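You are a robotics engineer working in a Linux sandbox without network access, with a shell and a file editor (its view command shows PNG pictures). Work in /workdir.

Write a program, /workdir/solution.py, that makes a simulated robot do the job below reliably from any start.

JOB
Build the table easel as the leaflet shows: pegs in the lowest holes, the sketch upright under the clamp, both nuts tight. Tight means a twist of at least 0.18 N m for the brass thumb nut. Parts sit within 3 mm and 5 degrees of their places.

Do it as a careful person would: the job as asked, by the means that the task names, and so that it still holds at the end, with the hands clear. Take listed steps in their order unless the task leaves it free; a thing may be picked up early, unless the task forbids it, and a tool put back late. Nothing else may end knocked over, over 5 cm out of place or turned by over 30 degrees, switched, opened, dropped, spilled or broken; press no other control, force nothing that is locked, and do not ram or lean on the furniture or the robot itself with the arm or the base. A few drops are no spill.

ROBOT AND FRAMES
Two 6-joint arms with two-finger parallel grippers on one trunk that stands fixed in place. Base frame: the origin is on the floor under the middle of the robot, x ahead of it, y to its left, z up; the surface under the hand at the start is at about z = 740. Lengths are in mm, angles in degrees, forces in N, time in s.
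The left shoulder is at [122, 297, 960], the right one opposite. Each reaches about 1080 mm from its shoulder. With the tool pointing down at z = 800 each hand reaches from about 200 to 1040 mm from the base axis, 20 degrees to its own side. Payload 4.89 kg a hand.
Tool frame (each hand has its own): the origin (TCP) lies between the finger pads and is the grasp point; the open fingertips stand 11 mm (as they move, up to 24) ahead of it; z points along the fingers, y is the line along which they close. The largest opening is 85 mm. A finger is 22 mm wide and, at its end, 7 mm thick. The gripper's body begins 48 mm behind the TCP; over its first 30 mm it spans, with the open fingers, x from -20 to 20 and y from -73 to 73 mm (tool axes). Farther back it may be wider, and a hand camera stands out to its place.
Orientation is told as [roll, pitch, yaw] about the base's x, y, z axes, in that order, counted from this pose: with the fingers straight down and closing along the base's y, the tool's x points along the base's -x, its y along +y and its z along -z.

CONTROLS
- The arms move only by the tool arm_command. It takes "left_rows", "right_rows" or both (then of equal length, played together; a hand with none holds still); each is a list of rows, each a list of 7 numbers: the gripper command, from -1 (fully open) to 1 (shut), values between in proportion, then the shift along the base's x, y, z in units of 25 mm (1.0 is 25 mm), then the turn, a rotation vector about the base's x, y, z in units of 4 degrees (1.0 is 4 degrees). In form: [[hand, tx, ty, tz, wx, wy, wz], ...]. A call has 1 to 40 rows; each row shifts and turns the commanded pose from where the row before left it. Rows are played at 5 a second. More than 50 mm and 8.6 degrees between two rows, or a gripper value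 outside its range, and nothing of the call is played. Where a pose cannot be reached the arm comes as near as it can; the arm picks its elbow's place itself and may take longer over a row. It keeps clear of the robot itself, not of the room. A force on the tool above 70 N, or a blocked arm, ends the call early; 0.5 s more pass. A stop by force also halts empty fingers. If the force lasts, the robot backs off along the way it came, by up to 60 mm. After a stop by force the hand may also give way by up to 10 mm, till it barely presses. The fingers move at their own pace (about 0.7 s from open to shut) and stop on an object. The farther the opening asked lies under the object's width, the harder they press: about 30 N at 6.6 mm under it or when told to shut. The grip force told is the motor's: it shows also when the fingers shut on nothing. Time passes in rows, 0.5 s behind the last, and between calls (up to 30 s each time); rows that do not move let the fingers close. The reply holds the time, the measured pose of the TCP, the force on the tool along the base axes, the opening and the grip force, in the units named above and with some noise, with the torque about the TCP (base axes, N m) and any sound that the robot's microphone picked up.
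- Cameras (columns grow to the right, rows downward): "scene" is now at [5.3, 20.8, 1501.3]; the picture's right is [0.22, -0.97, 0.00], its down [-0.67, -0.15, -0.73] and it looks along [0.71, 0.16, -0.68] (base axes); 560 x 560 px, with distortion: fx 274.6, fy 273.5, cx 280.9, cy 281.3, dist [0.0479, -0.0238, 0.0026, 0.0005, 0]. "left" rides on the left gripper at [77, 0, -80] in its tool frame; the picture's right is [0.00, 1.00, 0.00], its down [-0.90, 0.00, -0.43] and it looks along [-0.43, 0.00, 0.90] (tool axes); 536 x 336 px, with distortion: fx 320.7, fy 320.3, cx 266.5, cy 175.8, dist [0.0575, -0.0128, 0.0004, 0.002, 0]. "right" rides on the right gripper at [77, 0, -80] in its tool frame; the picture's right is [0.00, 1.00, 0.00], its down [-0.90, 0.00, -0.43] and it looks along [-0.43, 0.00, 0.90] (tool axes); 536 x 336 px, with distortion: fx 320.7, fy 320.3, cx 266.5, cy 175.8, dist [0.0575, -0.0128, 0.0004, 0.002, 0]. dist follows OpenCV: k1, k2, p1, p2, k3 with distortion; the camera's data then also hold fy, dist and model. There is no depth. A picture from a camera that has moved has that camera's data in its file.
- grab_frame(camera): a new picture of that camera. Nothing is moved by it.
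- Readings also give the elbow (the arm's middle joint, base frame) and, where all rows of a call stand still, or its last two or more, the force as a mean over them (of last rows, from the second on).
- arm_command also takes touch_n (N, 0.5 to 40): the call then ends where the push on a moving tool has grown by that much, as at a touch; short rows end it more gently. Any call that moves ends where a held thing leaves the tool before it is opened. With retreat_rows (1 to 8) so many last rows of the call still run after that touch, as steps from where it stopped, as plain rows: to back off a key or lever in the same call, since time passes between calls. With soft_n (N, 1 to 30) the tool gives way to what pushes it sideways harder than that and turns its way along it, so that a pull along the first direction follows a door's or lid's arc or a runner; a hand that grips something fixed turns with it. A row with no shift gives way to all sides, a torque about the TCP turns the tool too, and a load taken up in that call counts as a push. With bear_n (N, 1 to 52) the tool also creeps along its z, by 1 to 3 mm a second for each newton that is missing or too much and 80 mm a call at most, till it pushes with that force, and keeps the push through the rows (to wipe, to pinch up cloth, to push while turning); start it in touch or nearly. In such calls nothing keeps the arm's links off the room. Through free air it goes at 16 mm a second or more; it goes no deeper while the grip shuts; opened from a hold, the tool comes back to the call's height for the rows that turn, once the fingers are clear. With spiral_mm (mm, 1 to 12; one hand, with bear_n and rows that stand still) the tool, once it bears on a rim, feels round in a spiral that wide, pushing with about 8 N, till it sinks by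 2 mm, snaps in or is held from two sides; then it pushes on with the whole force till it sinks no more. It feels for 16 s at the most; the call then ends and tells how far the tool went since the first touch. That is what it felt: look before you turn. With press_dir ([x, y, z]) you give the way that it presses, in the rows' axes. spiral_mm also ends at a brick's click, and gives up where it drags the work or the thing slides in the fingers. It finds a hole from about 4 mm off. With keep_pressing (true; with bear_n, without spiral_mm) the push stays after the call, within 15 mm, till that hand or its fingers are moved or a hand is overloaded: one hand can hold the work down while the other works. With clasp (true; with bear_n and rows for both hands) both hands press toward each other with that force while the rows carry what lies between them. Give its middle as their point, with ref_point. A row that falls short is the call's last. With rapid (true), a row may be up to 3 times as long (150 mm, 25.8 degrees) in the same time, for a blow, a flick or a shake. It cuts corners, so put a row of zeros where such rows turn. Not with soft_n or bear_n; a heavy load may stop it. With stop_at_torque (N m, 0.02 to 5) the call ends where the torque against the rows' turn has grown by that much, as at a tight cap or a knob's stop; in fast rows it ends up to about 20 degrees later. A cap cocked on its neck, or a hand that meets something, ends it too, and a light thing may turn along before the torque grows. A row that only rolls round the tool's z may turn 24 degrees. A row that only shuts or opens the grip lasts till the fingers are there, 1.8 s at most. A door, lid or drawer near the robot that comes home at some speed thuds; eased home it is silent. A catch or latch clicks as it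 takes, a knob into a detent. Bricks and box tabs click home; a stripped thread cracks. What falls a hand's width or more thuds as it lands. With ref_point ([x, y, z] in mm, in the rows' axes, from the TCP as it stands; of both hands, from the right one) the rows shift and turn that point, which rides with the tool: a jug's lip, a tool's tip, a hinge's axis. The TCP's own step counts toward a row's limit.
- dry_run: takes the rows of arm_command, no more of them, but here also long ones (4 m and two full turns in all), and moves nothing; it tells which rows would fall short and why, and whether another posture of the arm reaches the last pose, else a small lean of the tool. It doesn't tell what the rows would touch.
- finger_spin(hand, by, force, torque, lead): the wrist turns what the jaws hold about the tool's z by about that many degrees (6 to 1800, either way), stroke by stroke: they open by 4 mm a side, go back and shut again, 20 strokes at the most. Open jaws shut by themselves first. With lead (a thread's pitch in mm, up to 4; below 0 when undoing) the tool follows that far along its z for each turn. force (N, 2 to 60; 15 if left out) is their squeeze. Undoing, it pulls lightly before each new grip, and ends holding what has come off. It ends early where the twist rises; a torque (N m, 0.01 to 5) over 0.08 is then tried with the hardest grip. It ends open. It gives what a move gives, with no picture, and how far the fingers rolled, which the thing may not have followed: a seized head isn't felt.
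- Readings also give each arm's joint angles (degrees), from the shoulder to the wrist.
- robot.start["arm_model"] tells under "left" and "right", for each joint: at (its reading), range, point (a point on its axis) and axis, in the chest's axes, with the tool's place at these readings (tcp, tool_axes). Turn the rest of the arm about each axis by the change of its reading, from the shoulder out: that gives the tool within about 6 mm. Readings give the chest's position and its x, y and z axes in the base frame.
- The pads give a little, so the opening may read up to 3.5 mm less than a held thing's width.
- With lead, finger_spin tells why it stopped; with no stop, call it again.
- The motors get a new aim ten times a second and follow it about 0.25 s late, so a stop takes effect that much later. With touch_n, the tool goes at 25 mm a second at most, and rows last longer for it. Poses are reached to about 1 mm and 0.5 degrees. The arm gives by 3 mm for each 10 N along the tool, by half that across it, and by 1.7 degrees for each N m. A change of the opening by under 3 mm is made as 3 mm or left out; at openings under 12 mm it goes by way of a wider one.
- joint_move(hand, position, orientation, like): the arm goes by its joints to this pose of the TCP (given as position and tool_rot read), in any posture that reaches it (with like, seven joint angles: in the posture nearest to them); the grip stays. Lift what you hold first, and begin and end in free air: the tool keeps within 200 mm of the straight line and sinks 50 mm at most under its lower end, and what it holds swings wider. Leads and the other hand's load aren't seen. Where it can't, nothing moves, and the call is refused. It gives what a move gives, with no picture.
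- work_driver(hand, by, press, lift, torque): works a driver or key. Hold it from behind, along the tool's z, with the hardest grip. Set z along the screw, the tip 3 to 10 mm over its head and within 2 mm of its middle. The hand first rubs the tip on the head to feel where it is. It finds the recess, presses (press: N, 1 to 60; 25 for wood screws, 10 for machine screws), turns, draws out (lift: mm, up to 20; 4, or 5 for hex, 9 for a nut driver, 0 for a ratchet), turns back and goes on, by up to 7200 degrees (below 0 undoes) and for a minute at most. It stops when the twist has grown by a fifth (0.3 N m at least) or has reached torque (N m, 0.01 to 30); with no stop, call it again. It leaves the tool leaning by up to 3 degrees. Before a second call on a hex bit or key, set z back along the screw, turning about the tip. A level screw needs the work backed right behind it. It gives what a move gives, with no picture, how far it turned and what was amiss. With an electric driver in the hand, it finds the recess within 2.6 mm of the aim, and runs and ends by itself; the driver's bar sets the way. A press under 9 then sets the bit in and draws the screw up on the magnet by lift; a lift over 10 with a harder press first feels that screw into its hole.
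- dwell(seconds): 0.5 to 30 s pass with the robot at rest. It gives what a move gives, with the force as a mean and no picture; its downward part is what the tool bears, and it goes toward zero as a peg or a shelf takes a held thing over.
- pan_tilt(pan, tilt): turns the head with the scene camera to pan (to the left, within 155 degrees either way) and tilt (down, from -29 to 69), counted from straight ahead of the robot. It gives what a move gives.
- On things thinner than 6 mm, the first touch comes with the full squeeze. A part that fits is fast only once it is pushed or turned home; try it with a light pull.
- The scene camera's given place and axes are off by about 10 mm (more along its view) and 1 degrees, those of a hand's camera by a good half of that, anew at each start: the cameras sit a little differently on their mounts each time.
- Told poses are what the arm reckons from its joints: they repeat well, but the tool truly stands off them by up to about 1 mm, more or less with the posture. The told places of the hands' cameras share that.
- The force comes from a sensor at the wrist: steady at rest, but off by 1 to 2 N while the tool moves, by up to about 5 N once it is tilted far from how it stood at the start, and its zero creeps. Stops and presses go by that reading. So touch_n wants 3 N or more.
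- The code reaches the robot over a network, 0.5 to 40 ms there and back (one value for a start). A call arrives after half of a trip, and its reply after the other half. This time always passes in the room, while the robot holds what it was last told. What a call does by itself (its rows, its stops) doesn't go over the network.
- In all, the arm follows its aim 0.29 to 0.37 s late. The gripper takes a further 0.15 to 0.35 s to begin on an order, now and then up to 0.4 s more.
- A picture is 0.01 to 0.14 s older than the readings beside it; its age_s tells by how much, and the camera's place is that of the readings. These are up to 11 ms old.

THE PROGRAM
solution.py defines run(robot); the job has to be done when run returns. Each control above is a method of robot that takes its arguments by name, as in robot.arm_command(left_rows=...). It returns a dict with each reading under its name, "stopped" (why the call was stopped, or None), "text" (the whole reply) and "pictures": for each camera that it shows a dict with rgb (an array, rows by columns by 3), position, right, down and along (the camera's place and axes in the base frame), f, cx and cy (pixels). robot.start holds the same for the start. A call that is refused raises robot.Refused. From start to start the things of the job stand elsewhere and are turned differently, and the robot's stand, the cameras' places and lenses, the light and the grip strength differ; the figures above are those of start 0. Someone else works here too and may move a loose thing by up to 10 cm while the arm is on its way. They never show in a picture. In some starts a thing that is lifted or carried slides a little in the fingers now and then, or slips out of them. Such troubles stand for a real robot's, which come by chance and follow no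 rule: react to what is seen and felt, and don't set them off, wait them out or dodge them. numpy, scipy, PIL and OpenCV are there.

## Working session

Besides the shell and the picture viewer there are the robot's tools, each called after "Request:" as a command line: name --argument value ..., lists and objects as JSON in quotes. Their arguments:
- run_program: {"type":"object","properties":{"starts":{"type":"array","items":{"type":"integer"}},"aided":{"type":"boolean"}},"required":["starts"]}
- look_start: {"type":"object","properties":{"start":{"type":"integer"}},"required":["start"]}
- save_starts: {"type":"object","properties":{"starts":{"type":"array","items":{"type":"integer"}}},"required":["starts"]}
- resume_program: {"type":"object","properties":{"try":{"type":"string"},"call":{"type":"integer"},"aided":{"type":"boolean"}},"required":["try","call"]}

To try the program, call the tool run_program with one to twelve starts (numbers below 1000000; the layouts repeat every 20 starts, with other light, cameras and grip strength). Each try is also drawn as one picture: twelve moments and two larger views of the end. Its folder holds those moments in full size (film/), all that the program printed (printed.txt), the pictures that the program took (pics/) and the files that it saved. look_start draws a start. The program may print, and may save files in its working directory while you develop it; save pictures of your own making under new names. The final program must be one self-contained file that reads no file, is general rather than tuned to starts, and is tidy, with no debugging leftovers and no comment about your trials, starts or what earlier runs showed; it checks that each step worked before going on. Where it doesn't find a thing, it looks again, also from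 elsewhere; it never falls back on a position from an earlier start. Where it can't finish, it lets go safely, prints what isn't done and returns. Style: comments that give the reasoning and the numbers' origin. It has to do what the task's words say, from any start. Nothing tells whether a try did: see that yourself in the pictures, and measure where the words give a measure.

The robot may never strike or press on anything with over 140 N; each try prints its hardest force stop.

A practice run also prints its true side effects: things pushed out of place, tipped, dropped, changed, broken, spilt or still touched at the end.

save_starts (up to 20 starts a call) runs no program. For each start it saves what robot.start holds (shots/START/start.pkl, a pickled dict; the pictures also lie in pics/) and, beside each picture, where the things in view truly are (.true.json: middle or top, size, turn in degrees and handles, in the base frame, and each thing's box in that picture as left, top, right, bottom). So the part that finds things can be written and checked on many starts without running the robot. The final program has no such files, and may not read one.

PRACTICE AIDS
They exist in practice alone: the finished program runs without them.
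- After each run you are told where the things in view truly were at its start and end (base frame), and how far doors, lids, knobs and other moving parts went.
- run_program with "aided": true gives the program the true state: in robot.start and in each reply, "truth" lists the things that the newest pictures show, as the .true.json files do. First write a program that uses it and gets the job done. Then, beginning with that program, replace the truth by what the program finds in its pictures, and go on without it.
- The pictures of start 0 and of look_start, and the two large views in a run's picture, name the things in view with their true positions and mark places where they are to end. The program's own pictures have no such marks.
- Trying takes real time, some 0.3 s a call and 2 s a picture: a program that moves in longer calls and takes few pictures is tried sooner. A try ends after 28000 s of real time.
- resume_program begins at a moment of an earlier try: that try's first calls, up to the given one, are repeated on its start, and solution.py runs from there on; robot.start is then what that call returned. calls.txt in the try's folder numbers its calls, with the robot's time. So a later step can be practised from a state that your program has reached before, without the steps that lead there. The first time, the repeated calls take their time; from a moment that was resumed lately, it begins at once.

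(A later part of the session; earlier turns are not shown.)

```bash
cd /workdir/dev && cat > t_cup.py <<'E'
from vw import *
import sys
from mont import mont
def cases(kind):
    for f in sorted(glob.glob('/workdir/runs/030_*/lies.pkl')):
        for k,t,a,b in pickle.load(open(f,'rb'))['lies']:
            if k==kind and b>=a+2: yield f[:-8],t,[load(None,f[:-8]+f'v{n:03d}.pkl') for n in range(a,b+1)]
if __name__=='__main__':
  ims=[]
  for d,t,L in cases('cup'):
    vs=[l[2] for l in L]; best=(0,None)
    def shape(d0,z0=0.5):
        s=Shape(); s.ring(shift(0,0,49.3),48,outer=True); s.ring(shift(0,0,49.6),45); s.round(shift(),z0,49,d0,47.5); s.ring(shift(0,0,z0)@FLIP,d0,outer=True)
        for a in (0,30,60): s.solids.append((shift(0,0,24)@rz(a),np.array([14.,14,24])))
        return s
    for yaw in range(0,360,20) if t['tilt']>5 else [0]:
        P=shift(*t['centre'])@rz(yaw)@ry(t['tilt'])@shift(0,0,-25)
        m,e=fit(vs,[Thing('cup',P,shape(43))],shift(*t['centre']),(4,4,2,5,5,10),(),(14,8,4,2.5))
        if e>best[0]: best=e,m@P
    P=best[1]; print(d,t['centre'],t['tilt'],'fit',best[0],apply(P,(0,0,25)),np.degrees(np.arccos(P[2,2])))
    for z0 in (0,1):
        print('  ',z0,[(d0,round(fit(vs,[Thing('cup',P,shape(d0,z0))],shift(*t['centre']),(1,1,1,1,1,1),(),(3,2.5))[1],2)) for d0 in (41,42,43,44,45)])
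    ims+=[cv2.resize(zoom(v,[Thing('cup',P,shape(43))],t['centre'],75,4),(330,330),interpolation=cv2.INTER_AREA) for v in vs[:4]]
  mont(ims,'/workdir/m0.png',4,1,flip=False)
E
python3 t_cup.py
```

```text
/workdir/runs/030_start23/ [757.0, -448.0, 763.0] 87 fit 0.6580645161290323 [ 757.21 -447.61  762.4 ] 85.79416978257676
   0 [(41, np.float64(0.76)), (42, np.float64(0.75)), (43, np.float64(0.69)), (44, np.float64(0.62)), (45, np.float64(0.55))]
   1 [(41, np.float64(0.65)), (42, np.float64(0.67)), (43, np.float64(0.64)), (44, np.float64(0.57)), (45, np.float64(0.53))]
/workdir/runs/030_start27/ [582.0, -69.0, 762.0] 87 fit 0.7548387096774194 [582.22 -69.26 762.05] 88.07488484436807
   0 [(41, np.float64(0.76)), (42, np.float64(0.75)), (43, np.float64(0.71)), (44, np.float64(0.63)), (45, np.float64(0.6))]
   1 [(41, np.float64(0.7)), (42, np.float64(0.74)), (43, np.float64(0.73)), (44, np.float64(0.67)), (45, np.float64(0.62))]
/workdir/runs/030_start28/ [512.0, 30.0, 765.0] 0 fit 0.7981220657276995 [511.83  29.73 763.79] 0.3116778932861489
   0 [(41, np.float64(0.84)), (42, np.float64(0.82)), (43, np.float64(0.78)), (44, np.float64(0.71)), (45, np.float64(0.69))]
   1 [(41, np.float64(0.81)), (42, np.float64(0.83)), (43, np.float64(0.8)), (44, np.float64(0.74)), (45, np.float64(0.68))]
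/workdir/runs/030_start30/ [795.0, 156.0, 763.0] 87 fit 0.6925858951175407 [794.35 156.45 761.94] 84.38334007359111
   0 [(41, np.float64(0.79)), (42, np.float64(0.81)), (43, np.float64(0.71)), (44, np.float64(0.59)), (45, np.float64(0.55))]
   1 [(41, np.float64(0.72)), (42, np.float64(0.72)), (43, np.float64(0.65)), (44, np.float64(0.56)), (45, np.float64(0.52))]
```

View /workdir/m0.png

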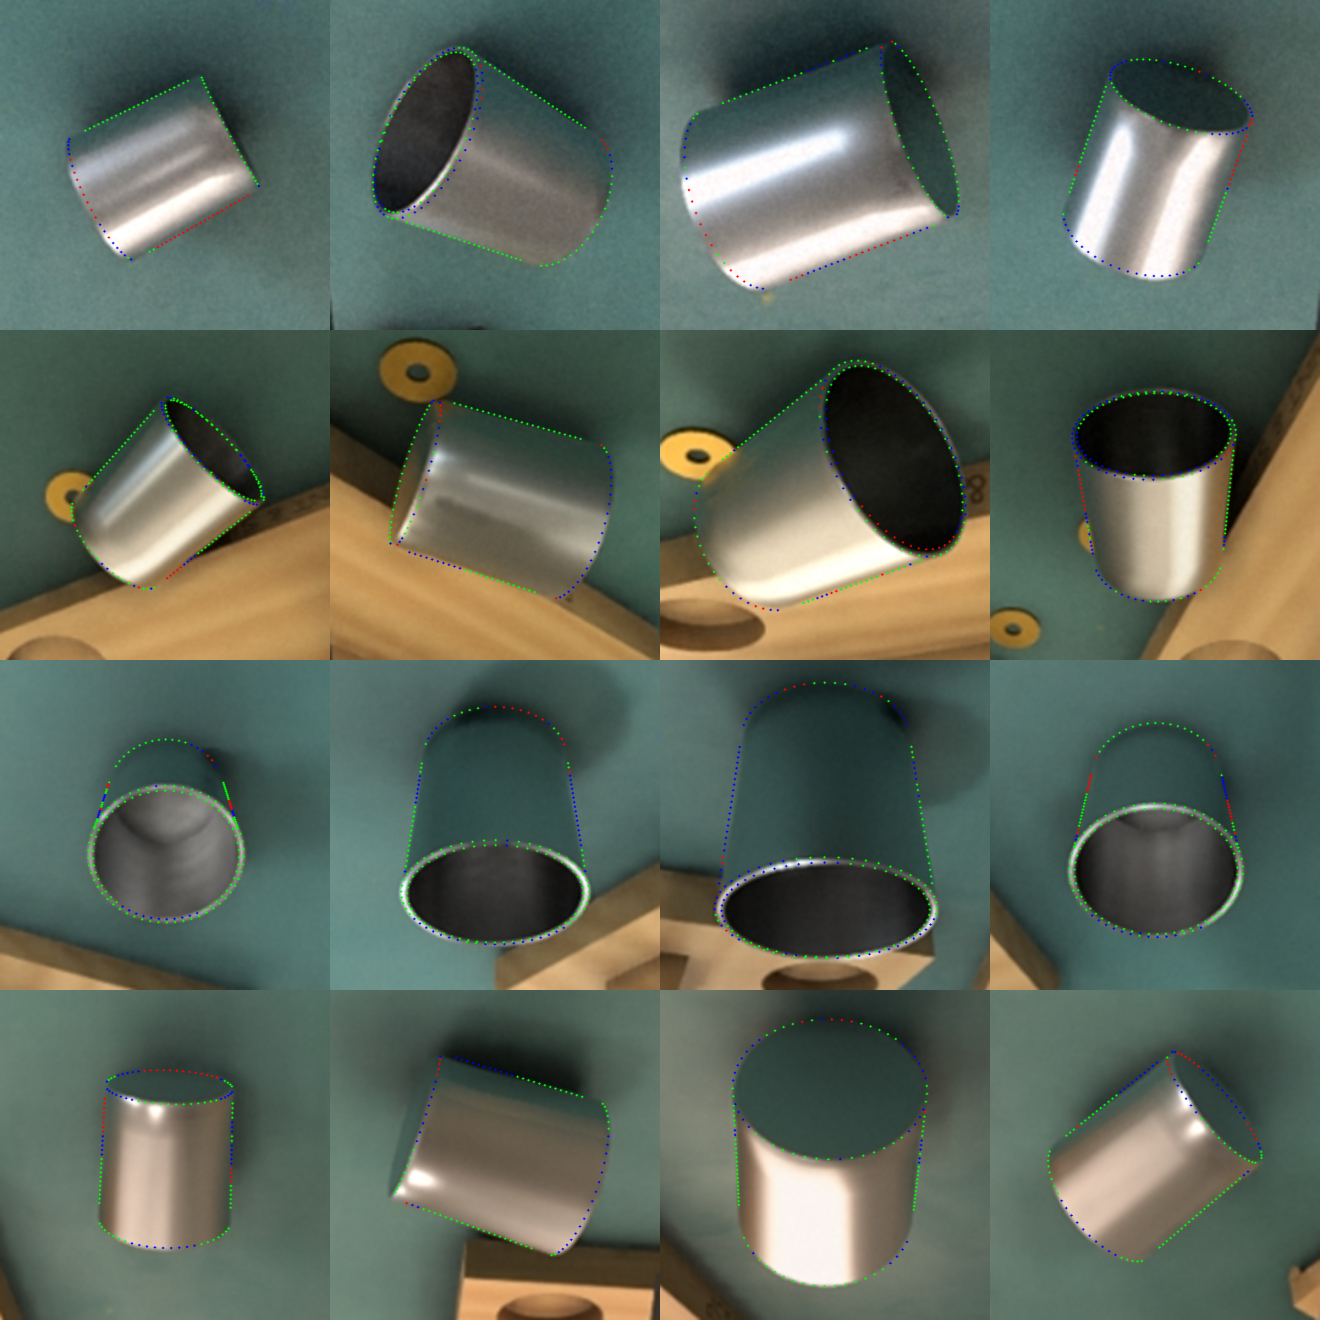

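```bash
cd /workdir/dev && cat > t_cup2.py <<'E'
from t_cup import *
def cup(p):
    d0,d1,dr,di,zr,zi=p
    s=Shape(); s.ring(shift(0,0,zr),dr,outer=True); s.ring(shift(0,0,zi),di); s.round(shift(),0,48,d0,d1); s.ring(FLIP,d0,outer=True)
    for a in (0,30,60): s.solids.append((shift(0,0,24)@rz(a),np.array([14.,14,24])))
    return s
def nut(p):
    dh,zh,z1,d1,z2,d2,bore=p
    return turned_shape((0,zh,dh,dh),(z1,z2,d1,d2),bore=bore)
def tune(kind,make,p,steps,h):
    C=[]
    for d,t,L in cases(kind):
        vs=[l[2] for l in L]; best=(0,None); sc=L[0][0].solids()
        for yaw in range(0,360,20) if 5<t['tilt']<175 else [0]:
            P=shift(*t['centre'])@rz(yaw)@ry(t['tilt'])@shift(0,0,-h)
            m,e=fit(vs,[Thing(kind,P,make(p))],shift(*t['centre']),(4,4,2,5,5,10),sc,(8,4,2.5))
            if e>best[0]: best=e,m@P
        C.append((vs,best[1],shift(*t['centre']),sc)); print(t['tilt'],'%.2f'%best[0],end='; ')
    def score(p): return [fit(vs,[Thing(kind,P,make(p))],c,(1,1,1,1,1,1),sc,(3,2.5))[1] for vs,P,c,sc in C]
    p=np.array(p,float); b=np.mean(score(p)); print(b)
    for it in range(2):
        for i in range(len(p)):
            for s in (1,-1):
                while True:
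                    q=p.copy(); q[i]+=s*steps; e=np.mean(score(q))
                    if e>b+.002: p,b=q,e
                    else: break
        print(p,b,np.array(score(p)),flush=True)
if sys.argv[1]=='cup': tune('cup',cup,[41.5,47,48,45,49.3,49.6],.5,25)
else: tune('nut',nut,[14,4.5,4.5,25.8,15,25,6.2],.5,7.5)
E
(python3 t_cup2.py cup & python3 t_cup2.py nut; wait)
```

```text
87 0.74; 87 0.76; 0 0.85; 87 0.80; 0.7898863115193909
[41.5 47.5 49.  45.  49.8 49.6] 0.820078011257021 [0.82 0.8  0.8  0.86]
[41.5 47.5 48.  45.  49.8 49.6] 0.8376718839349033 [0.82 0.83 0.83 0.87]
0 0.89; 0 0.87; 0 0.91; 0 0.84; 0 0.84; 180 0.74; 180 0.75; 90 0.84; 0 0.91; 180 0.72; 160 0.77; 0 0.89; 0 0.84; 90 0.70; 0 0.88; 0.8243435852563145
[15.5  5.   4.5 26.3 15.  25.   5.7] 0.8706791096990042 [0.9  0.86 0.91 0.84 0.85 0.9  0.9  0.82 0.93 0.87 0.9  0.88 0.83 0.78 0.91]
[15.5  5.   4.5 26.3 15.  25.   5.7] 0.8706791096990042 [0.9  0.86 0.91 0.84 0.85 0.9  0.9  0.82 0.93 0.87 0.9  0.88 0.83 0.78 0.91]
```

```bash
cd /workdir/dev && python3 - <<'E'
from ed import *
between('p3_parts.py','def cup_shape():','def plain_shape','''def cup_shape():
    s = turned_shape((0, 49.8, 41.5, 48))
    s.ring(shift(0, 0, 49.6), 45)
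    s.solids += [(shift(0, 0, 37) @ rz(a), np.array([15.8, 15.8, 11.5])) for a in (0, 30, 60)]
    return s


''')
sub('p3_parts.py','turned_shape((0, 4.5, 14, 14), (4.5, 15, 25.8, 25), bore=6.2)','turned_shape((0, 4.5, 14.5, 15.5), (4.5, 15, 26.2, 25), bore=5.8)')
E
cat > t_cmp.py <<'E'
from vw import *
import sys
def oldcup():
    s = Shape(); s.ring(shift(0, 0, 49.3), 48.0, outer=True); s.ring(shift(0, 0, 49.6), 45.0)
    for a in (0, 30, 60): s.solids.append((shift(0, 0, 24) @ rz(a), np.array([16.0, 16.0, 24.0])))
    return s
OLD={'cup':oldcup(),'nut':turned_shape((0, 4.5, 14, 14), (4.5, 15, 25.8, 25), bore=6.2)}
kind=sys.argv[1]
for d in sorted(glob.glob('/workdir/runs/02[5-9]_*')):
    out=''
    for f in sorted(glob.glob(d+'/v*.pkl'))[20:]:
        q=pickle.load(open(f,'rb'))
        for i,(k,p,pl,h) in enumerate(q['things']):
            if k==kind and (h is not None or np.linalg.norm(p[:3,3]-q['tool'][:3,3])<95):
                W,arm,v=load(None,f); th=W.things[i]; r=[]
                for sh in (OLD[kind],SHAPES[kind]):
                    m,e=fit([v],[Thing(k,th.pose,sh)],shift(*th.middle()),(2,2,1,.2,.2,.2) if h is not None or pl is not None else CLOSE_UP,W.solids([th]),(8,4,2.5)); r.append((e,(m@th.pose)[:3,3]))
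                out+=' %s%.2f>%.2f/%.1f'%('H' if h is not None else 'P' if pl is not None else 'S',r[0][0],r[1][0],np.linalg.norm((r[0][1]-r[1][1])[:2]))
    if out: print(d[-11:],out,flush=True)
E
(python3 t_cmp.py cup > /tmp/a.txt & python3 t_cmp.py nut > /tmp/b.txt; wait); cat /tmp/a.txt /tmp/b.txt | cut -c1-230
```

```text
026_start42  H0.54>0.79/0.4 P0.93>0.83/0.1
026_start47  H0.63>0.85/0.9 P0.90>0.82/0.1
028_start50  H0.50>0.85/0.2 P0.90>0.83/0.2
028_start51  H0.59>0.78/0.9 P0.91>0.90/0.0
028_start56  H0.72>0.66/0.3 P0.93>0.83/0.0
028_start57  H0.60>0.83/1.1 H0.36>0.37/4.2 H0.38>0.28/3.5 H0.56>0.84/0.5 P0.91>0.82/0.2
028_start58  H0.59>0.83/1.1 P0.88>0.81/0.3
026_start42  S0.89>0.86/0.0 H0.92>0.84/0.2 H0.94>0.82/0.4 H0.90>0.82/0.3 P0.92>0.93/0.1 S0.89>0.88/0.0 H0.89>0.82/0.2 H0.86>0.79/0.3 H0.84>0.83/0.3 P0.95>0.93/0.0
026_start47  S0.92>0.92/0.0 H0.90>0.82/0.2 H0.92>0.85/0.3 H0.90>0.85/0.3 P0.94>0.93/0.1 S0.90>0.89/0.0 H0.90>0.90/0.3 H0.89>0.90/0.3 H0.90>0.92/0.3 P0.93>0.92/0.1
028_start50  S0.87>0.89/0.1 H0.95>0.82/0.3 H0.95>0.80/0.3 H0.95>0.84/0.3 P0.83>0.89/0.1 S0.86>0.84/0.2 H0.90>0.77/0.3 H0.90>0.75/0.3 H0.90>0.77/0.4 P0.89>0.92/0.0
028_start51  S0.94>0.94/0.1 H0.95>0.85/0.2 H0.92>0.85/0.2 H0.93>0.82/0.2 P0.93>0.94/0.1 S0.89>0.86/0.0 H0.85>0.77/0.3 H0.90>0.80/0.2 H0.92>0.82/0.4 P0.86>0.87/0.1
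028_start56  S0.86>0.87/0.1 H0.90>0.84/0.4 H0.90>0.87/0.3 H0.90>0.79/0.4 P0.92>0.92/0.1 S0.87>0.86/0.0 H0.92>0.82/0.3 H0.90>0.87/0.3 H0.90>0.80/0.4 P0.92>0.94/0.1
028_start57  S0.87>0.87/0.1 H0.87>0.73/0.3 H0.85>0.69/0.3 H0.87>0.73/0.4 P0.92>0.92/0.1 S0.88>0.89/0.2 H0.92>0.75/0.3 H0.90>0.78/0.4 H0.92>0.75/0.4 P0.89>0.89/0.2
028_start58  S0.93>0.93/0.1 H0.88>0.82/0.2 H0.90>0.80/0.2 H0.90>0.85/0.2 P0.86>0.88/0.0 S0.93>0.93/0.1 H0.89>0.82/0.2 H0.87>0.77/0.2 H0.87>0.79/0.2 P0.94>0.92/0.1
028_start64  S0.92>0.92/0.1 H0.53>0.46/0.2 H0.78>0.69/0.1 H0.47>0.53/0.3 S0.95>0.95/0.0 S0.95>0.95/0.1 H0.94>0.73/0.3 S0.89>0.88/0.1 H0.94>0.87/0.2 H0.95>0.87/0.2 H0.94>0.89/0.2 P0.93>0.90/0.2 P0.93>0.92/0.1
```

```bash
cd /workdir/dev && python3 - <<'E'
from ed import *
sub('p3_parts.py','turned_shape((0, 4.5, 14.5, 15.5), (4.5, 15, 26.2, 25), bore=5.8)','turned_shape((0, 4.5, 14, 14), (4.5, 15, 25.8, 25), bore=6.2)')

# geometry
sub('p1_geometry.py','''def wrap(angle):''','''def swing(a, b):
    """The rotation vector that takes direction a to b the short way."""
    axis = np.cross(a, b)
    return axis / (np.linalg.norm(axis) + 1e-12) * np.degrees(np.arctan2(np.linalg.norm(axis), a @ b))


def wrap(angle):''')
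between('p5_arm.py','    axis = np.cross(A[:3, 2], B[:3, 2])','        T[:3, 3] = (1 - t)','''    tilt = swing(A[:3, 2], B[:3, 2])
    roll = heading((inv(turn(tilt) @ A) @ B)[:3, 0]) + 360 * spin
    n = max(1, int(np.ceil(max(gap(A, B)[0] / step, np.linalg.norm([*tilt, roll]) / angle))))
    poses = []
    for t in np.arange(1, n + 1) / n:
        T = turn(tilt * t) @ A @ rz(roll * t)
''')

# grips
f='p8_hands.py'
sub(f,'''    between the pads. cost says how much less the grip is liked, in mm of clearance.
    """

    def __init__(self, floor, width, lean, cant, cost):''','''    between the pads. cost says how much less the grip is liked, in mm of clearance.
    A grip that skims goes on down until the fingers touch what the thing lies on.
    """

    def __init__(self, floor, width, lean, cant, cost, skims=False):''')
sub(f,'self.width, self.cost = width, cost','self.width, self.cost, self.skims = width, cost, skims')
sub(f,'''        self.skims = 0 < floor[2, 3] < 1.4 and floor[2, 2] > 0.9    # it goes on down until it touches
''','')
sub(f,'''    table = {
        "base"''','''    def aslant(z, width, angle, aside, depth):
        """At an angle to a round thing's axis, so that it can be turned over by 90 degrees."""
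        return [(shift(0, 0, z) @ ry(side * angle) @ shift(side * aside, 0, -depth), width, 0, 0, 10) for side in (-1, 1)]

    table = {
        "base"''')
between(f,'        # The fingers pass the washer on both sides','    }\n','''        # The fingers pass the washer on both sides of its ridge. Leaning, the pads take it
        # near their lower corners. On a flat top only the very corners get down to it.
        "washer": [(shift(0, 0, -3), 21, 0, 0, 0), (shift(-5, 0, -4), 21, 22, 0, 2), (shift(5, 0, -4), 21, -22, 0, 3),
                   (shift(-5.8, 0, 1.3), 21, 58, 0, 9, True)],
        "nut": [(shift(0, 0, 2), 26.5, 0, 0, 0), (shift(0, 0, 2), 26.5, 25, 0, 10)]
        + aslant(9.75, 26.5, 45, 0, 4) + aslant(9.75, 26.5, 135, -8, 2.5),
        "cup": [(shift(0, 0, 16), 47, lean, 0, abs(lean) / 3) for lean in (0, -15, 15)]
        + aslant(28, 47, 45, 0, 10) + aslant(28, 47, 135, 0, 10),
''')
sub(f,'for spare, cost in ((22, 0), (14, 2), (9, 5)):','for spare, cost in [(9, 0)] if hold.grip.skims else [(22, 0), (14, 2), (9, 5)]:')
between(f,'    def free_spots(','    def sight(','''    def free_spots(self, thing, keep_off=()):
        """Poses in which the thing could be set down, with 25 mm of bare table round it;
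        those in easy reach and near to it come first."""
        here = thing.middle()
        rests = [figure(thing.kind, rest)[0] for rest in next_rests(thing)]
        taken = [t.footprint() for t in self.things if t is not thing] + list(keep_off)
        grid = sorted(itertools.product(range(420, 860, 30), range(-540, 570, 30)),
                      key=lambda p: abs(p[0] - 600) + 0.3 * abs(abs(p[1]) - 250) + 0.3 * np.hypot(*(p - here[:2])))
        for (x, y), yaw in itertools.product(grid, (0, 180, 90, -90, 45, -45, 135, -135)):
            spots = [shift(x, y, self.table) @ rz(yaw) @ rest for rest in rests]
            patch = Thing(thing.kind, spots[0]).footprint(25)
            if inset(self.top, cv2.boxPoints(patch)).min() > 10 and not any(overlap(patch, t) for t in taken):
                yield from spots

    def shift_to(self, thing, spots, wanted=None):
        """Move a thing to the first of the spots that a hand can take it to, and where
        wanted(pose) holds. One that is turned over may drop its last 4 mm."""
        first = self.holds(thing, thing.pose)
        for spot in itertools.islice(spots if first else (), 400):
            holds = self.holds(thing, moved(spot, (0, 0, 4 * (spot[2, :3] @ thing.pose[2, :3] < 0.7))), first)
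            if holds and (wanted is None or wanted(spot)):
                self.take(thing, holds[0])
                if not self.set_down(holds[0].arm, spot):
                    raise Trouble("the %s met something on the way down" % thing.kind)
                return True
        return False

''')
sub(f,'''Hold = collections''','''def upside_down(thing):
    return thing.kind in ("nut", "cup") and thing.pose[2, 2] < -0.5


def next_rests(thing):
    """The ways to set a thing down: level, on the side that is lowest now. A nut or a cup
    is stood up instead; from upside down, that goes by way of its side."""
    if upside_down(thing):
        return [ry(90) @ way for way in likenesses(thing.kind)]
    if thing.kind in ("nut", "cup"):
        return [shift()]
    up = max((rest[2, :3] for rest in LOOKS[thing.kind][2]), key=lambda v: v @ thing.pose[2, :3])
    return [turn(swing(thing.pose[:3, :3] @ up, Z)) @ thing.pose]


Hold = collections''')
sub(f,'''        arm.jaws(0)
        log("  shut"''','''        # The full squeeze would shoot a washer out from between the pads' corners.
        arm.jaws(grip.width - 3 if grip.skims else 0)
        log("  shut"''')
sub(f,'if not -3.5 < arm.width - grip.width < 2:','if not -3.5 < arm.width - grip.width < 2 or arm.squeeze < 8:')
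sub(f,'if arm.width < arm.hold.grip.width - 3.5:','if arm.width < arm.hold.grip.width - 3.5 or arm.squeeze < 3:')
sub(f,'''        arm, grip = hold.arm, hold.grip
''','''        arm, grip, self.latest = hold.arm, hold.grip, thing.kind
''')
sub(f,'''class Hands(Room):
''','''class Hands(Room):
    latest = None       # the kind of thing that a hand last went for

''')
sub('p7_sight.py','"nut": (BRASS, [20, 0], [shift(), FLIP]),','"nut": (BRASS, [20, 0, 28], [shift(), FLIP, ry(90)]),')
E
grep -n "washer.*250\|hard to take" p9_job.py; grep -h "shut" /workdir/runs/033*/log.txt /workdir/runs/032*/log.txt | tail -12 | cut -c1-200
```

```text
278:                    # A washer laid on the bare table is hard to take up again.
 397.7 VAR 19.20 0 30 0 touch 0.79 pressed 0.79 1.40 shut 1.19 1.90 w 19.60 0.30 | LIFTED 19.30 0.00 0.10 share 0.18
 426.2 VAR 19.70 8 30 0 touch 0.67 pressed 0.57 5.90 shut 0.87 6.96 w 19.30 2.70 | LIFTED 19.30 2.50 2.20 share 0.93
 454.2 VAR 19 8 45 0 touch 0.79 pressed 0.69 6.60 shut 0.89 7.36 w 19.60 1.70 | LIFTED 19.30 0.70 0.30 share 0.92
 481.2 VAR 19 0 58 0 touch 0.53 pressed 0.53 1.20 shut 0.73 1.56 w 19.60 0.10 | LIFTED 19.60 0.00 0.10 share 0.17
 509.0 VAR 18 0 58 0 touch 0.63 pressed 0.63 1.20 shut 0.83 0.86 w 19.30 16.40 | LIFTED 19.30 17.10 16.70 share 0.87
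 538.4 VAR 18 8 58 0 touch 0.80 pressed 0.70 6.90 shut 0.90 9.23 w 19.30 17.10 | LIFTED 19.30 16.80 17.30 share 0.87
  93.3   shut [-0.99  0.26 -0.04 -0.    0.1   0.07] 19.70 27.50 [0.23 0.4  0.84]
 119.5 VAR 28 18 0 45 0 touch -0.59 0.40 pressed -0.59 0.40 shut -0.29 0.99 w 18.00 0.60
 140.4 VAR 28 0 0 45 0 touch -1.11 0.70 pressed -1.11 0.70 shut -0.71 0.33 w 0.00 20.90
  74.5   shut [-0.44  0.93 -0.71  0.   -0.   -0.08] 20.30 32.20 [-0.07 -0.39  1.31]
  99.3 VAR 28 18 0 45 0 touch -0.24 0.80 pressed -0.24 0.80 shut 0.06 1.88 w 18.30 0.20
 118.2 VAR 28 0 0 45 0 touch -0.56 1.20 pressed -0.56 1.20 shut -0.36 0.80 w 0.00 24.70
```

```bash
cd /workdir/dev && python3 - <<'E'
from ed import *
f='p7_sight.py'
between(f,'        peaks.sort(key=lambda peak','    def candidates(','''        least = max(0.12, 0.75 * max(score for score, _ in peaks))
        return distinct([peak for peak in peaks if peak[0] > least], 0.5 * length)[:4]

''')
between(f,'    def find(self','    def brass(','''    def find(self, kind, screens, anywhere=False):
        """Where a thing may be, best first: a merit from 0 to 1, the place, and its pose there."""
        found = []
        for score, place, under in self.candidates(kind, anywhere):
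            move, edges = fit(self.views, [Thing(kind, place @ under)], place, FROM_AFAR, screens)
            place = move @ place
            sketch = sketch_seen(self.views, place @ under) if kind == "canvas" else 0
            found.append((np.sqrt(score * edges) + 0.2 * sketch, place, place @ under))
        return distinct(found, 40)

''')
sub(f,'''class Plan:''','''def distinct(found, apart):
    """Of rows (score, place, ...), best first, those that lie apart from all better ones."""
    kept = []
    for row in sorted(found, key=lambda row: -row[0]):
        if all(np.hypot(*(row[1] - other[1])[:2, 3]) > apart for other in kept):
            kept.append(row)
    return kept


def locate(views, kind, place, screens):
    """How a fallen thing lies at a place on the table: the share of its edges met, and its
    pose. It may lean on something, but needs 0.08 more of its edges to be believed so."""
    def trial(place, rest, leaning):
        under = figure(kind, rest)[0]
        sigma = (10, 10, 6, 12, 12, 12) if leaning else (10, 10, 0.7, 1e-3, 1e-3, 12)
        move, edges = fit(views, [Thing(kind, place @ under)], place, sigma, screens, (14, 8, 4, 2.5))
        pose = move @ place @ under
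        sketch = sketch_seen(views, pose) if kind == "canvas" else 0
        return edges - 0.08 * leaning + 0.2 * sketch, pose, move @ place, rest

    _, heights, rests = LOOKS[kind]
    found = [trial(place @ shift(0, 0, lift) @ rz(yaw), rest, False) for lift in heights for rest in rests
             for yaw in range(0, 360, 180 if kind not in ROUND else 360 if abs(rest[2, 2]) > 0.9 else 30)]
    found.sort(key=lambda row: -row[0])
    tilts = [shift()] + [turn(sign * np.array(v)) for sign in (-1, 1) for v in ((16, 0, 0), (0, 6, 0), (0, 14, 0))]
    found += [trial(level, tilt @ rest, True) for _, _, level, rest in found[:4] for tilt in tilts]
    return max(found, key=lambda row: row[0])[:2]


class Plan:''')
E
cat > t_loc.py <<'E'
# locate() on the close-ups of dropped things, from a guess some mm off: t_loc.py PART NPARTS
from vw import *
import sys,time
rng=np.random.default_rng(0); n=0
for f in sorted(glob.glob('/workdir/runs/030_*/lies.pkl')):
    for k,t,a,b in pickle.load(open(f,'rb'))['lies']:
        if b<a+2 or (len(sys.argv)>3 and k not in sys.argv[3:]): continue
        n+=1; off=rng.normal(0,3.5,2)
        if n%int(sys.argv[2])!=int(sys.argv[1]): continue
        L=[load(None,f[:-8]+f'v{i:03d}.pkl') for i in range(a,b+1)]; W=L[0][0]; t0=time.time()
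        yaw=0 if k in ROUND else t['yaw']+(90 if k=='upright' else 0)
        e,P=max((locate([l[2] for l in L],k,shift(*(t['centre'][:2]+off),W.table)@rz(yaw+y),W.solids()) for y in ([0] if k in ROUND else [0,90])),key=lambda r:r[0])
        th=Thing(k,P); c=apply(P,(th.hull().min(0)+th.hull().max(0))/2); tilt=np.degrees(np.arccos(np.clip(P[2,2],-1,1)))
        err=c-t['centre']; bad=np.abs(err).max()>2.5 or min(abs(tilt-t['tilt']),abs(180-tilt-t['tilt']) if k in('washer','rail') else 99)>6
        print(f.split('/')[-2][-2:],k,'z%d'%t['centre'][2],'tilt',t['tilt'],'->%.0f'%tilt,'e%.2f'%e,err.round(1),'%.0fs'%(time.time()-t0),'BAD' if bad else '',flush=True)
E
(python3 t_loc.py 0 2 > /tmp/a.txt & python3 t_loc.py 1 2 > /tmp/b.txt; wait); cat /tmp/a.txt /tmp/b.txt | sort -k2,2 -k1,1
```

```text
20 canvas z764 tilt 76 ->76 e0.87 [ 0.3  0.1 -0.4] 7s 
23 cup z763 tilt 87 ->86 e0.75 [ 0.   0.  -0.2] 4s 
27 cup z762 tilt 87 ->87 e0.75 [ 0.2 -0.3  0.1] 3s 
28 cup z765 tilt 0 ->0 e0.83 [-0.2 -0.4 -1.4] 3s 
30 cup z763 tilt 87 ->86 e0.79 [-1.2  0.5 -0.8] 3s 
20 nut z767 tilt 0 ->0 e0.86 [ 0.9 -0.4  0.7] 5s 
20 nut z767 tilt 0 ->0 e0.90 [ 0.5 -0.   0.5] 5s 
23 nut z767 tilt 0 ->0 e0.90 [ 0.2 -0.4  1. ] 5s 
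25 nut z747 tilt 0 ->0 e0.83 [-0.7 -0.4 -0.1] 5s 
26 nut z747 tilt 0 ->0 e0.85 [-0.4  0.3 -0.4] 5s 
26 nut z747 tilt 180 ->180 e0.72 [ 0.7 -0.4 -0.8] 5s 
27 nut z767 tilt 180 ->90 e0.40 [  1.5   4.5 -14.8] 4s BAD
27 nut z774 tilt 90 ->90 e0.48 [  9.1  -0.7 -21.5] 4s BAD
28 nut z747 tilt 180 ->180 e0.65 [ 0.2 -0.1  0.4] 5s 
28 nut z767 tilt 0 ->0 e0.92 [0.2 0.  0.6] 4s 
29 nut z767 tilt 0 ->0 e0.89 [-0.1  0.1 -0.8] 5s 
29 nut z772 tilt 160 ->90 e0.59 [  3.5  -5.4 -21.3] 4s BAD
30 nut z767 tilt 0 ->0 e0.86 [-0.5 -0.5 -0.2] 5s 
30 nut z774 tilt 90 ->90 e0.69 [-0.  -0.1 -1.5] 5s 
31 nut z747 tilt 0 ->0 e0.88 [-0.2 -0.4  0.5] 4s 
20 peg z747 tilt 90 ->90 e0.82 [ 0.9 -0.3  0. ] 4s 
20 peg z764 tilt 0 ->0 e0.91 [ 0.5 -0.2 -0.8] 3s 
23 peg z747 tilt 90 ->90 e0.43 [-13.1   9.6  -0.6] 4s BAD
25 peg z767 tilt 90 ->90 e0.68 [-0.7 -1.  -0.3] 4s 
26 peg z747 tilt 90 ->90 e0.86 [-0.9 -0.3 -0.8] 3s 
26 peg z747 tilt 90 ->91 e0.75 [-0.6 -0.3 -0.6] 3s 
27 peg z747 tilt 90 ->90 e0.84 [ 0.8 -0.   0. ] 3s 
28 peg z747 tilt 90 ->90 e0.85 [ 0.3 -0.3  0.2] 4s 
29 peg z764 tilt 0 ->0 e0.91 [ 0.  -0.5 -1.7] 4s 
30 peg z764 tilt 0 ->0 e0.89 [-1.2  0.7 -1.1] 3s 
31 peg z747 tilt 90 ->90 e0.87 [-0.3  0.3  0.1] 4s 
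25 rail z746 tilt 0 ->0 e0.91 [ 0.   0.6 -0.1] 5s 
31 rail z746 tilt 0 ->0 e0.96 [ 0.5 -0.5 -0.8] 5s 
26 upright z748 tilt 90 ->90 e0.83 [-1.  -1.   0.1] 7s 
20 washer z741 tilt 0 ->0 e0.28 [ 0.3  3.6 18.5] 1s BAD
23 washer z761 tilt 0 ->0 e0.97 [-0.5  0.1  0.1] 1s 
23 washer z761 tilt 0 ->0 e0.99 [-0.3  0.2  0.3] 1s 
25 washer z741 tilt 0 ->0 e0.90 [-0.4 -0.6 -0.6] 1s 
25 washer z761 tilt 0 ->0 e0.98 [-1.1 -0.3 -0.8] 1s 
26 washer z761 tilt 0 ->0 e0.38 [-0.1  3.4  8.5] 1s BAD
26 washer z761 tilt 0 ->0 e0.97 [ 0.2 -0.3 -1. ] 1s 
27 washer z741 tilt 0 ->0 e0.72 [ 0.3 -0.7  0.1] 1s 
27 washer z741 tilt 0 ->0 e0.94 [ 0.  -0.3 -0.2] 1s 
28 washer z765 tilt 25 ->25 e0.86 [-0.2 -0.4  0.5] 1s 
29 washer z761 tilt 0 ->0 e0.91 [-0.5 -0.1 -1.3] 1s 
30 washer z741 tilt 0 ->0 e0.90 [-0.5  0.2 -1. ] 1s 
31 washer z741 tilt 0 ->0 e0.93 [-0.5  0.1  0. ] 1s 
31 washer z761 tilt 180 ->21 e0.43 [ 0.3  0.6 -0. ] 1s BAD
```

```bash
cd /workdir/dev && cat > t_bad.py <<'E'
from vw import *
import sys
from mont import mont
ims=[]
for spec in sys.argv[1:]:
    s,kind,z,tilt,i=spec.split(':'); f=glob.glob(f'/workdir/runs/030_start{s}/lies.pkl')[0]
    k,t,a,b=[r for r in pickle.load(open(f,'rb'))['lies'] if r[0]==kind and r[1]['centre'][2]==int(z) and r[1]['tilt']==int(tilt)][int(i)]
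    for n in (list(range(a,b+1))+[b])[:5]:
        W,arm,v=load(None,f[:-8]+f'v{n:03d}.pkl'); ims.append(cv2.resize(zoom(v,[],t['centre'],55,4)[::-1,::-1].copy(),(190,190),interpolation=cv2.INTER_AREA))
mont(ims,'/workdir/m0.png',5,1,flip=False)
E
python3 t_bad.py 27:nut:767:180:0 27:nut:774:90:0 29:nut:772:160:0 23:peg:747:90:0 20:washer:741:0:0 26:washer:761:0:0 26:washer:761:0:1 31:washer:761:180:0
```

```text
(no output)
```

View /workdir/m0.png

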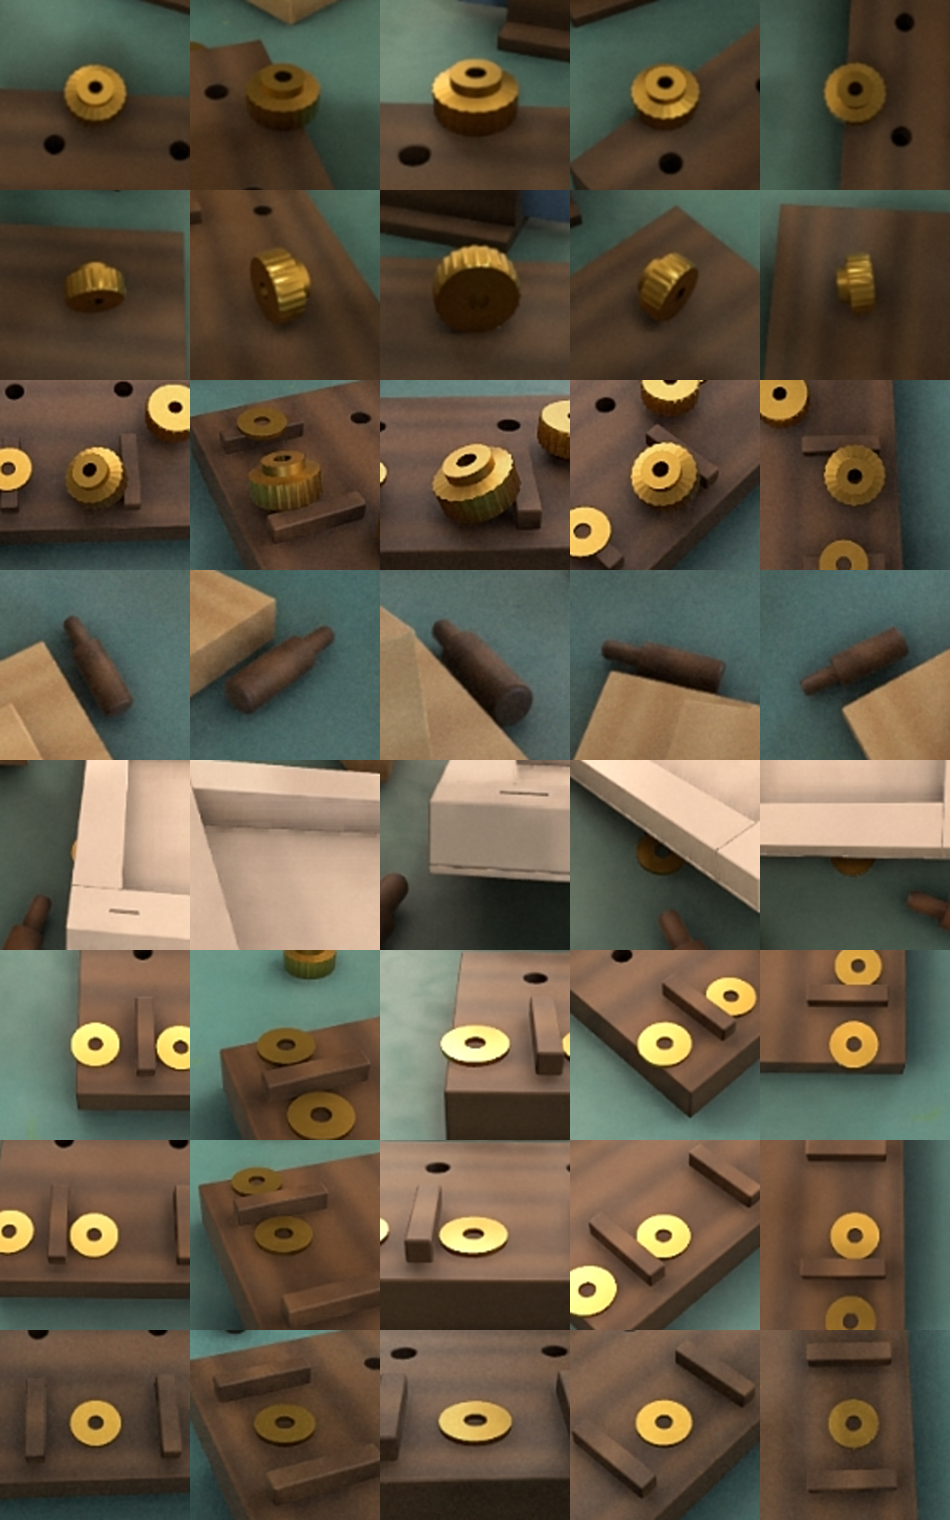

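```bash
cd /workdir/dev && python3 - <<'E'
from ed import *
f='p7_sight.py'
sub(f,'''        sketch = sketch_seen(views, pose) if kind == "canvas" else 0
        return edges - 0.08 * leaning + 0.2 * sketch, pose, move @ place, rest
''','''        middle = Thing(kind, pose).middle()
        buried = hidden(middle[None], middle + Z, screens)[0]
        sketch = sketch_seen(views, pose) if kind == "canvas" else 0
        return edges - 0.08 * leaning - buried + 0.2 * sketch, pose, move @ place, rest
''')
sub(f,'for lift in heights for rest in rests\n','for lift in {0, 20, *heights} for rest in rests\n')
sub(f,'"washer": (BRASS, [28, 19, 0], [shift()]),','"washer": (BRASS, [28, 20, 0], [shift()]),')
sub(f,'"nut": (BRASS, [20, 0, 28], [shift(), FLIP, ry(90)]),','"nut": (BRASS, [20, 0], [shift(), FLIP, ry(90)]),')
sub(f,'"peg": (DARK, [0, PLATE], [shift(), ry(90)]),','"peg": (DARK, [0, 20], [shift(), ry(90)]),')
sub('p3_parts.py','np.array([5.0, 18.0, 4.0])','np.array([4.0, 18.0, 4.0])')
E
cat > t_cup3.py <<'E'
from t_cup import *
def nut(p):
    dh,zh,z1,bore=p
    return turned_shape((0,zh,dh,dh),(z1,15,25.8,25),bore=bore)
C=[]
for d,t,L in cases('nut'):
    if t['tilt']<5: continue
    vs=[l[2] for l in L]; best=(0,None); sc=L[0][0].solids()
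    for yaw in range(0,360,20) if 5<t['tilt']<175 else [0]:
        P=shift(*t['centre'])@rz(yaw)@ry(t['tilt'])@shift(0,0,-7.5)
        m,e=fit(vs,[Thing('nut',P)],shift(*t['centre']),(4,4,2,5,5,10),sc,(8,4,2.5))
        if e>best[0]: best=e,m@P
    C.append((vs,best[1],shift(*t['centre']),sc))
def score(p): return np.array([fit(vs,[Thing('nut',P,nut(p))],c,(1,1,1,1,1,1),sc,(3,2.5))[1] for vs,P,c,sc in C])
for p in [(14,4.5,4.5,6.2)]+[(dh,zh,z1,b) for dh in (14,15) for zh in (3.1,4) for z1 in (4.5,5.2,6) for b in (5.8,)]:
    s=score(p); print(p,s.mean().round(3),s)
E
python3 t_cup3.py
```

```text
(14, 4.5, 4.5, 6.2) 0.75 [0.75 0.74 0.84 0.72 0.76 0.69]
(14, 3.1, 4.5, 5.8) 0.725 [0.72 0.71 0.81 0.71 0.73 0.67]
(14, 3.1, 5.2, 5.8) 0.729 [0.73 0.74 0.78 0.7  0.74 0.68]
(14, 3.1, 6, 5.8) 0.657 [0.7  0.69 0.66 0.62 0.66 0.6 ]
(14, 4, 4.5, 5.8) 0.749 [0.75 0.75 0.83 0.73 0.76 0.68]
(14, 4, 5.2, 5.8) 0.747 [0.75 0.77 0.79 0.71 0.76 0.69]
(14, 4, 6, 5.8) 0.666 [0.7  0.69 0.68 0.63 0.69 0.61]
(15, 3.1, 4.5, 5.8) 0.802 [0.83 0.84 0.8  0.8  0.83 0.71]
(15, 3.1, 5.2, 5.8) 0.811 [0.85 0.85 0.77 0.8  0.86 0.75]
(15, 3.1, 6, 5.8) 0.734 [0.77 0.8  0.67 0.75 0.77 0.64]
(15, 4, 4.5, 5.8) 0.823 [0.84 0.85 0.83 0.82 0.86 0.73]
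(15, 4, 5.2, 5.8) 0.841 [0.87 0.89 0.79 0.84 0.88 0.78]
(15, 4, 6, 5.8) 0.761 [0.8  0.84 0.68 0.78 0.8  0.66]
```

```bash
cd /workdir/dev && python3 - <<'E'
from ed import *
sub('p3_parts.py','turned_shape((0, 4.5, 14, 14), (4.5, 15, 25.8, 25), bore=6.2)','turned_shape((0, 4, 15, 15), (5, 15, 25.8, 25), bore=5.9)')
sub('p1_geometry.py','import collections\n','import collections\nimport contextlib\n')
f='p9_job.py'
sub(f,'''class Job(Hands):
    base = None
''','''class Job(Hands):
    def __init__(self, robot):
        super().__init__(robot)
        self.base = None
        self.doubted = set()    # kinds that a hand has had trouble with: they may lie any way
        self.flaws = []         # what is built in, but not as it should be
''')
between(f,'    # -- Looking ---','    def view_from(','''    def missing(self, kind):
        return COUNTS.get(kind, 1) - sum(t.kind == kind for t in self.things)

    # -- Looking ------------------------------------------------------------
    @contextlib.contextmanager
    def minding(self, things):
        """For a while, keep the arms clear of these too."""
        self.things += things
        try:
            yield
        finally:
            self.things = [t for t in self.things if t not in things]

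    def tour(self, round_number):
        """Views of the whole table; each further round takes them from other places. What
        stands there may be unknown, so the arms stay over the canvas and the leaflet."""
        dx, dy, dyaw = ((0, 0, 0), (-50, 70, 25), (20, -70, -25))[round_number % 3]
        views = []
        with self.minding([Thing("unknown", shift(x, 0, self.table), plain_shape((depth, 1600, height)))
                           for x, depth, height in ((600, 400, 140), (1100, 640, 275))]):
            for arm in self.arms:
                self.park(self.other(arm))
                for x, y, height, pitch, yaw, arm.opening in SURVEY:
                    tool = rz(arm.sign * (yaw + dyaw)) @ ry(pitch) @ DOWN
                    eye = np.array([x + dx, arm.sign * (y + dy), self.table + height])
                    views += self.view_from(arm, moved(tool, eye - (tool @ CAMERA)[:3, 3]))
        return views

''')
between(f,'    def survey(self','    def measure(','''    def survey(self, round_number):
        """Find the easel and all loose things anew: from afar those that lie as the kit is
        laid out, and then the others close up."""
        views = self.tour(round_number)
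        if self.base is None:
            self.first_sight(views)
        plan = Plan(views, self.table)
        if self.top is None:
            self.top = plan.top
        self.find_easel(plan)
        self.things = self.built() + self.loose("holder")
        for thing in self.built():
            plan.strike_out(thing)
        for kind in (k for k in LOOKS if k not in self.doubted and LOOKS[k][0] != BRASS):
            for _ in range(self.missing(kind)):
                for merit, _, pose in plan.find(kind, self.solids())[:1]:
                    log("  found", kind, "%.2f" % merit, pose[:3, 3], round(heading(pose[:3, 0])))  #DEV
                    # Of the leaflet, only the foot is sought by colour.
                    if merit > {"leaflet": 0.3, "block": 0.45}.get(kind, 0.6):
                        self.add(plan, kind, pose)
        for kind in (k for k in LOOKS if k in MOVABLE):
            while self.missing(kind) and self.hunt(plan, kind):
                pass

    def find_easel(self, plan):
        fits = []
        for guess in [self.base.pose] + [place @ under for _, place, under in plan.candidates("base", False)]:
            parts = [Thing(t.kind, guess @ t.place) for t in self.built()]
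            move, edges = fit(plan.views, parts, guess, FROM_AFAR, (), (14, 8, 4, 2.5))
            fits.append((edges, move @ guess))
        edges, pose = max(fits, key=lambda found: found[0])
        log("  found easel", edges, pose[:3, 3])  #DEV
        if edges < 0.4:
            raise Trouble("the easel is not in sight")
        self.move_easel(pose @ inv(self.base.pose))

    def add(self, plan, kind, pose):
        """Take note of a found thing, and of those whose places go with it."""
        if kind == "block":     # its edges are the same both ways round, but not its brass
            pose = max((pose, pose @ rz(180)), key=lambda T: sum(
                plan.brass(T @ seat) for seat in SEATS["nut"] + SEATS["washer"]))
        self.things = [t for t in self.things if not t.kind == kind == "holder"] + [Thing(kind, pose)]
        plan.strike_out(self.things[-1])
        if kind == "canvas" and 4 < pose[2, 3] - self.table < 12 and pose[2, 2] > 0.99:
            self.add(plan, "holder", moved(pose, (0, 0, -8)))
        for small, seat in ((k, pose @ seat) for k in SEATS for seat in SEATS[k] if kind == "block"):
            move, edges = fit(plan.views, [Thing(small, seat)], seat, (2, 2, 1e-3, 1e-3, 1e-3, 1e-3), self.solids())
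            log("  seat", small, edges, plan.brass(seat))  #DEV
            seated = edges > 0.7 if small == "peg" else plan.brass(seat) > 0.35 and small not in self.doubted
            if seated and self.missing(small):
                self.add(plan, small, move @ seat)

    def hunt(self, plan, kind):
        """Look closely where the far views show something like a thing; True if it is one."""
        for merit, place, pose in plan.find(kind, self.solids(), anywhere=True)[:3]:
            suspect, views = Thing(kind, pose), []
            with self.minding([suspect]):
                for arm in sorted(self.arms, key=lambda a: -a.sign * place[1, 3]):
                    if len(views) < 3:
                        views += self.close_ups(arm, suspect.middle(), 0.6 if kind in ROUND else 0.9)
            log("  hunt", kind, merit, suspect.middle(), len(views))  #DEV
            if len(views) > 1:
                merit, pose = locate(views, kind, moved(place, (0, 0, self.table - place[2, 3])), self.solids())
                log("    close", merit, Thing(kind, pose).middle(), "tilt", np.degrees(np.arccos(pose[2, 2].clip(-1, 1))))  #DEV
                shot("hunt_" + kind, views[0], [Thing(kind, pose)], self.solids())  #DEV
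            if merit > 0.55:
                self.add(plan, kind, pose)
                return True
        return False

''')
sub(f,'''                    # A washer laid on the bare table is hard to take up again.
                    cost += 4 * max(-hold.merit - 6, 0) if hold else 1000 if not among else 250 if thing.kind == "washer" else 50''','''                    # A washer laid on the bare table is hard to take up again.
                    cost += 4 * max(-hold.merit - 6, 0) if hold else 1000 if not among else 150 if thing.kind == "washer" else 50''')
sub(f,'''        for _ in range(3):
            among, hold, thing = self.best_way(kind, place)''','''        for _ in range(4):
            among, hold, thing = self.best_way(kind, place)''')
sub(f,'''            if any(self.shift_to(thing, self.free_spots(thing, keep_off), lambda spot: self.holds(thing, spot, among))
                   for thing in self.loose(kind)):''','''            if any(self.shift_to(thing, self.free_spots(thing, keep_off),
                                 lambda spot: self.holds(thing, spot, None if upside_down(thing) else among))
                   for thing in self.loose(kind)):''')
E
cat > t_hunt.py <<'E'
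# whole survey, offline, on the tours after forced drops; close-ups are those taken at the true places
from vw import *
import sys,time
V='-v' in sys.argv; LOG=[]
if not V: g['log']=lambda *a:LOG.append(a)
DEV['shots']=False
for s in [a for a in sys.argv[1:] if a[0]!='-']:
    d=f'/workdir/runs/030_start{s}/'; D=pickle.load(open(d+'lies.pkl','rb')); t0=time.time(); LOG.clear()
    vs=[load(None,d+f'v{i:03d}.pkl') for i in range(D['tour'],D['tour']+D['n'])]; W=vs[-1][0]; W.tour=lambda n:[v[2] for v in vs]
    W.doubted={k for k,_,_,_ in D['lies']}; miss=[]
    def close(arm,c,scale):
        for k,t,a,b in D['lies']:
            if np.hypot(*(c-t['centre'])[:2])<14: return [load(None,d+f'v{i:03d}.pkl')[2] for i in range(a,b+1)]
        miss.append(c.round()); return []
    W.close_ups=close; DEV['W']=W; W.survey(0); line=''
    for k,t,a,b in D['lies']:
        near=[(np.abs(apply(o.pose,(o.hull().min(0)+o.hull().max(0))/2)-t['centre']).max(),np.degrees(np.arccos(np.clip(o.pose[2,2],-1,1)))) for o in W.things if o.kind==k]
        e,tilt=min(near,default=(999,0))
        if e>2.5 or min(abs(tilt-t['tilt']),abs(180-tilt-t['tilt']) if k in('washer','rail') else 99)>6: line+=' BAD %s z%d tilt%d (%.0f,%.0f)'%(k,t['centre'][2],t['tilt'],e,tilt)
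    print(s,' '.join('%s%.2f'%(l[1][:2],l[2]) if l[0]=='  hunt' else '>%.2f'%l[1] for l in LOG if l[0] in('  hunt','    close')),line,'missing',[k for k in LOOKS if W.missing(k)],'elsewhere',len(miss)//2,'%.0fs'%(time.time()-t0),flush=True)
E
(python3 t_hunt.py 20 22 23 25 26 > /tmp/a.txt 2>&1 & python3 t_hunt.py 27 28 29 30 31 > /tmp/b.txt 2>&1; wait); cat /tmp/a.txt /tmp/b.txt
```

```text
20 ca0.68 >0.86 nu0.64 >0.87 nu0.61 >0.90 wa0.53 wa0.49 wa0.36 pe0.81 >0.90 pe0.72 >0.91  BAD washer z741 tilt0 (999,0) missing ['washer'] elsewhere 3 33s
22 ca0.49 ca0.22 ca0.21 nu0.80 nu0.62 wa0.81 wa0.78 pe0.86  missing ['canvas'] elsewhere 8 17s
23 cu0.74 >0.75 nu0.66 nu0.61 >0.90 wa0.79 >0.97 wa0.67 >0.99 pe0.79 pe0.67 >0.84  missing [] elsewhere 2 26s
25 ra0.77 >0.91 nu0.72 >0.82 nu0.60 wa0.76 >0.90 wa0.55 wa0.51 wa0.35 pe0.67 pe0.68  BAD washer z761 tilt0 (69,0) BAD peg z767 tilt90 (402,90) missing ['washer'] elsewhere 6 21s
26 up0.83 up0.82 >0.81 nu0.84 >0.84 nu0.80 >0.86 wa0.78 >0.97 wa0.66 >0.98 pe0.71 >0.86 pe0.69 >0.79  missing [] elsewhere 1 33s
27 cu0.71 >0.75 nu0.68 >0.88 nu0.59 wa0.79 >0.94 wa0.56 pe0.78 >0.84 pe0.75  BAD nut z774 tilt90 (109,180) BAD washer z741 tilt0 (63,0) missing [] elsewhere 3 27s
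28 cu0.84 >0.82 nu0.67 >0.84 nu0.58 >0.89 wa0.79 wa0.63 >0.82 pe0.86 >0.85 pe0.78  missing [] elsewhere 2 29s
29 nu0.62 >0.83 nu0.60 >0.90 wa0.66 wa0.42 >0.99 pe0.80 pe0.73 >0.90  missing [] elsewhere 2 25s
30 cu0.71 >0.79 nu0.67 >0.86 nu0.56 wa0.72 >0.90 wa0.68 pe0.78 >0.89 pe0.70  BAD nut z774 tilt90 (61,0) missing [] elsewhere 3 26s
31 ra0.85 >0.96 nu0.77 >0.86 nu0.59 wa0.77 >0.93 wa0.63 >0.99 pe0.83 >0.88 pe0.68  BAD nut z7 tilt180 (740,180) missing [] elsewhere 2 26s
```

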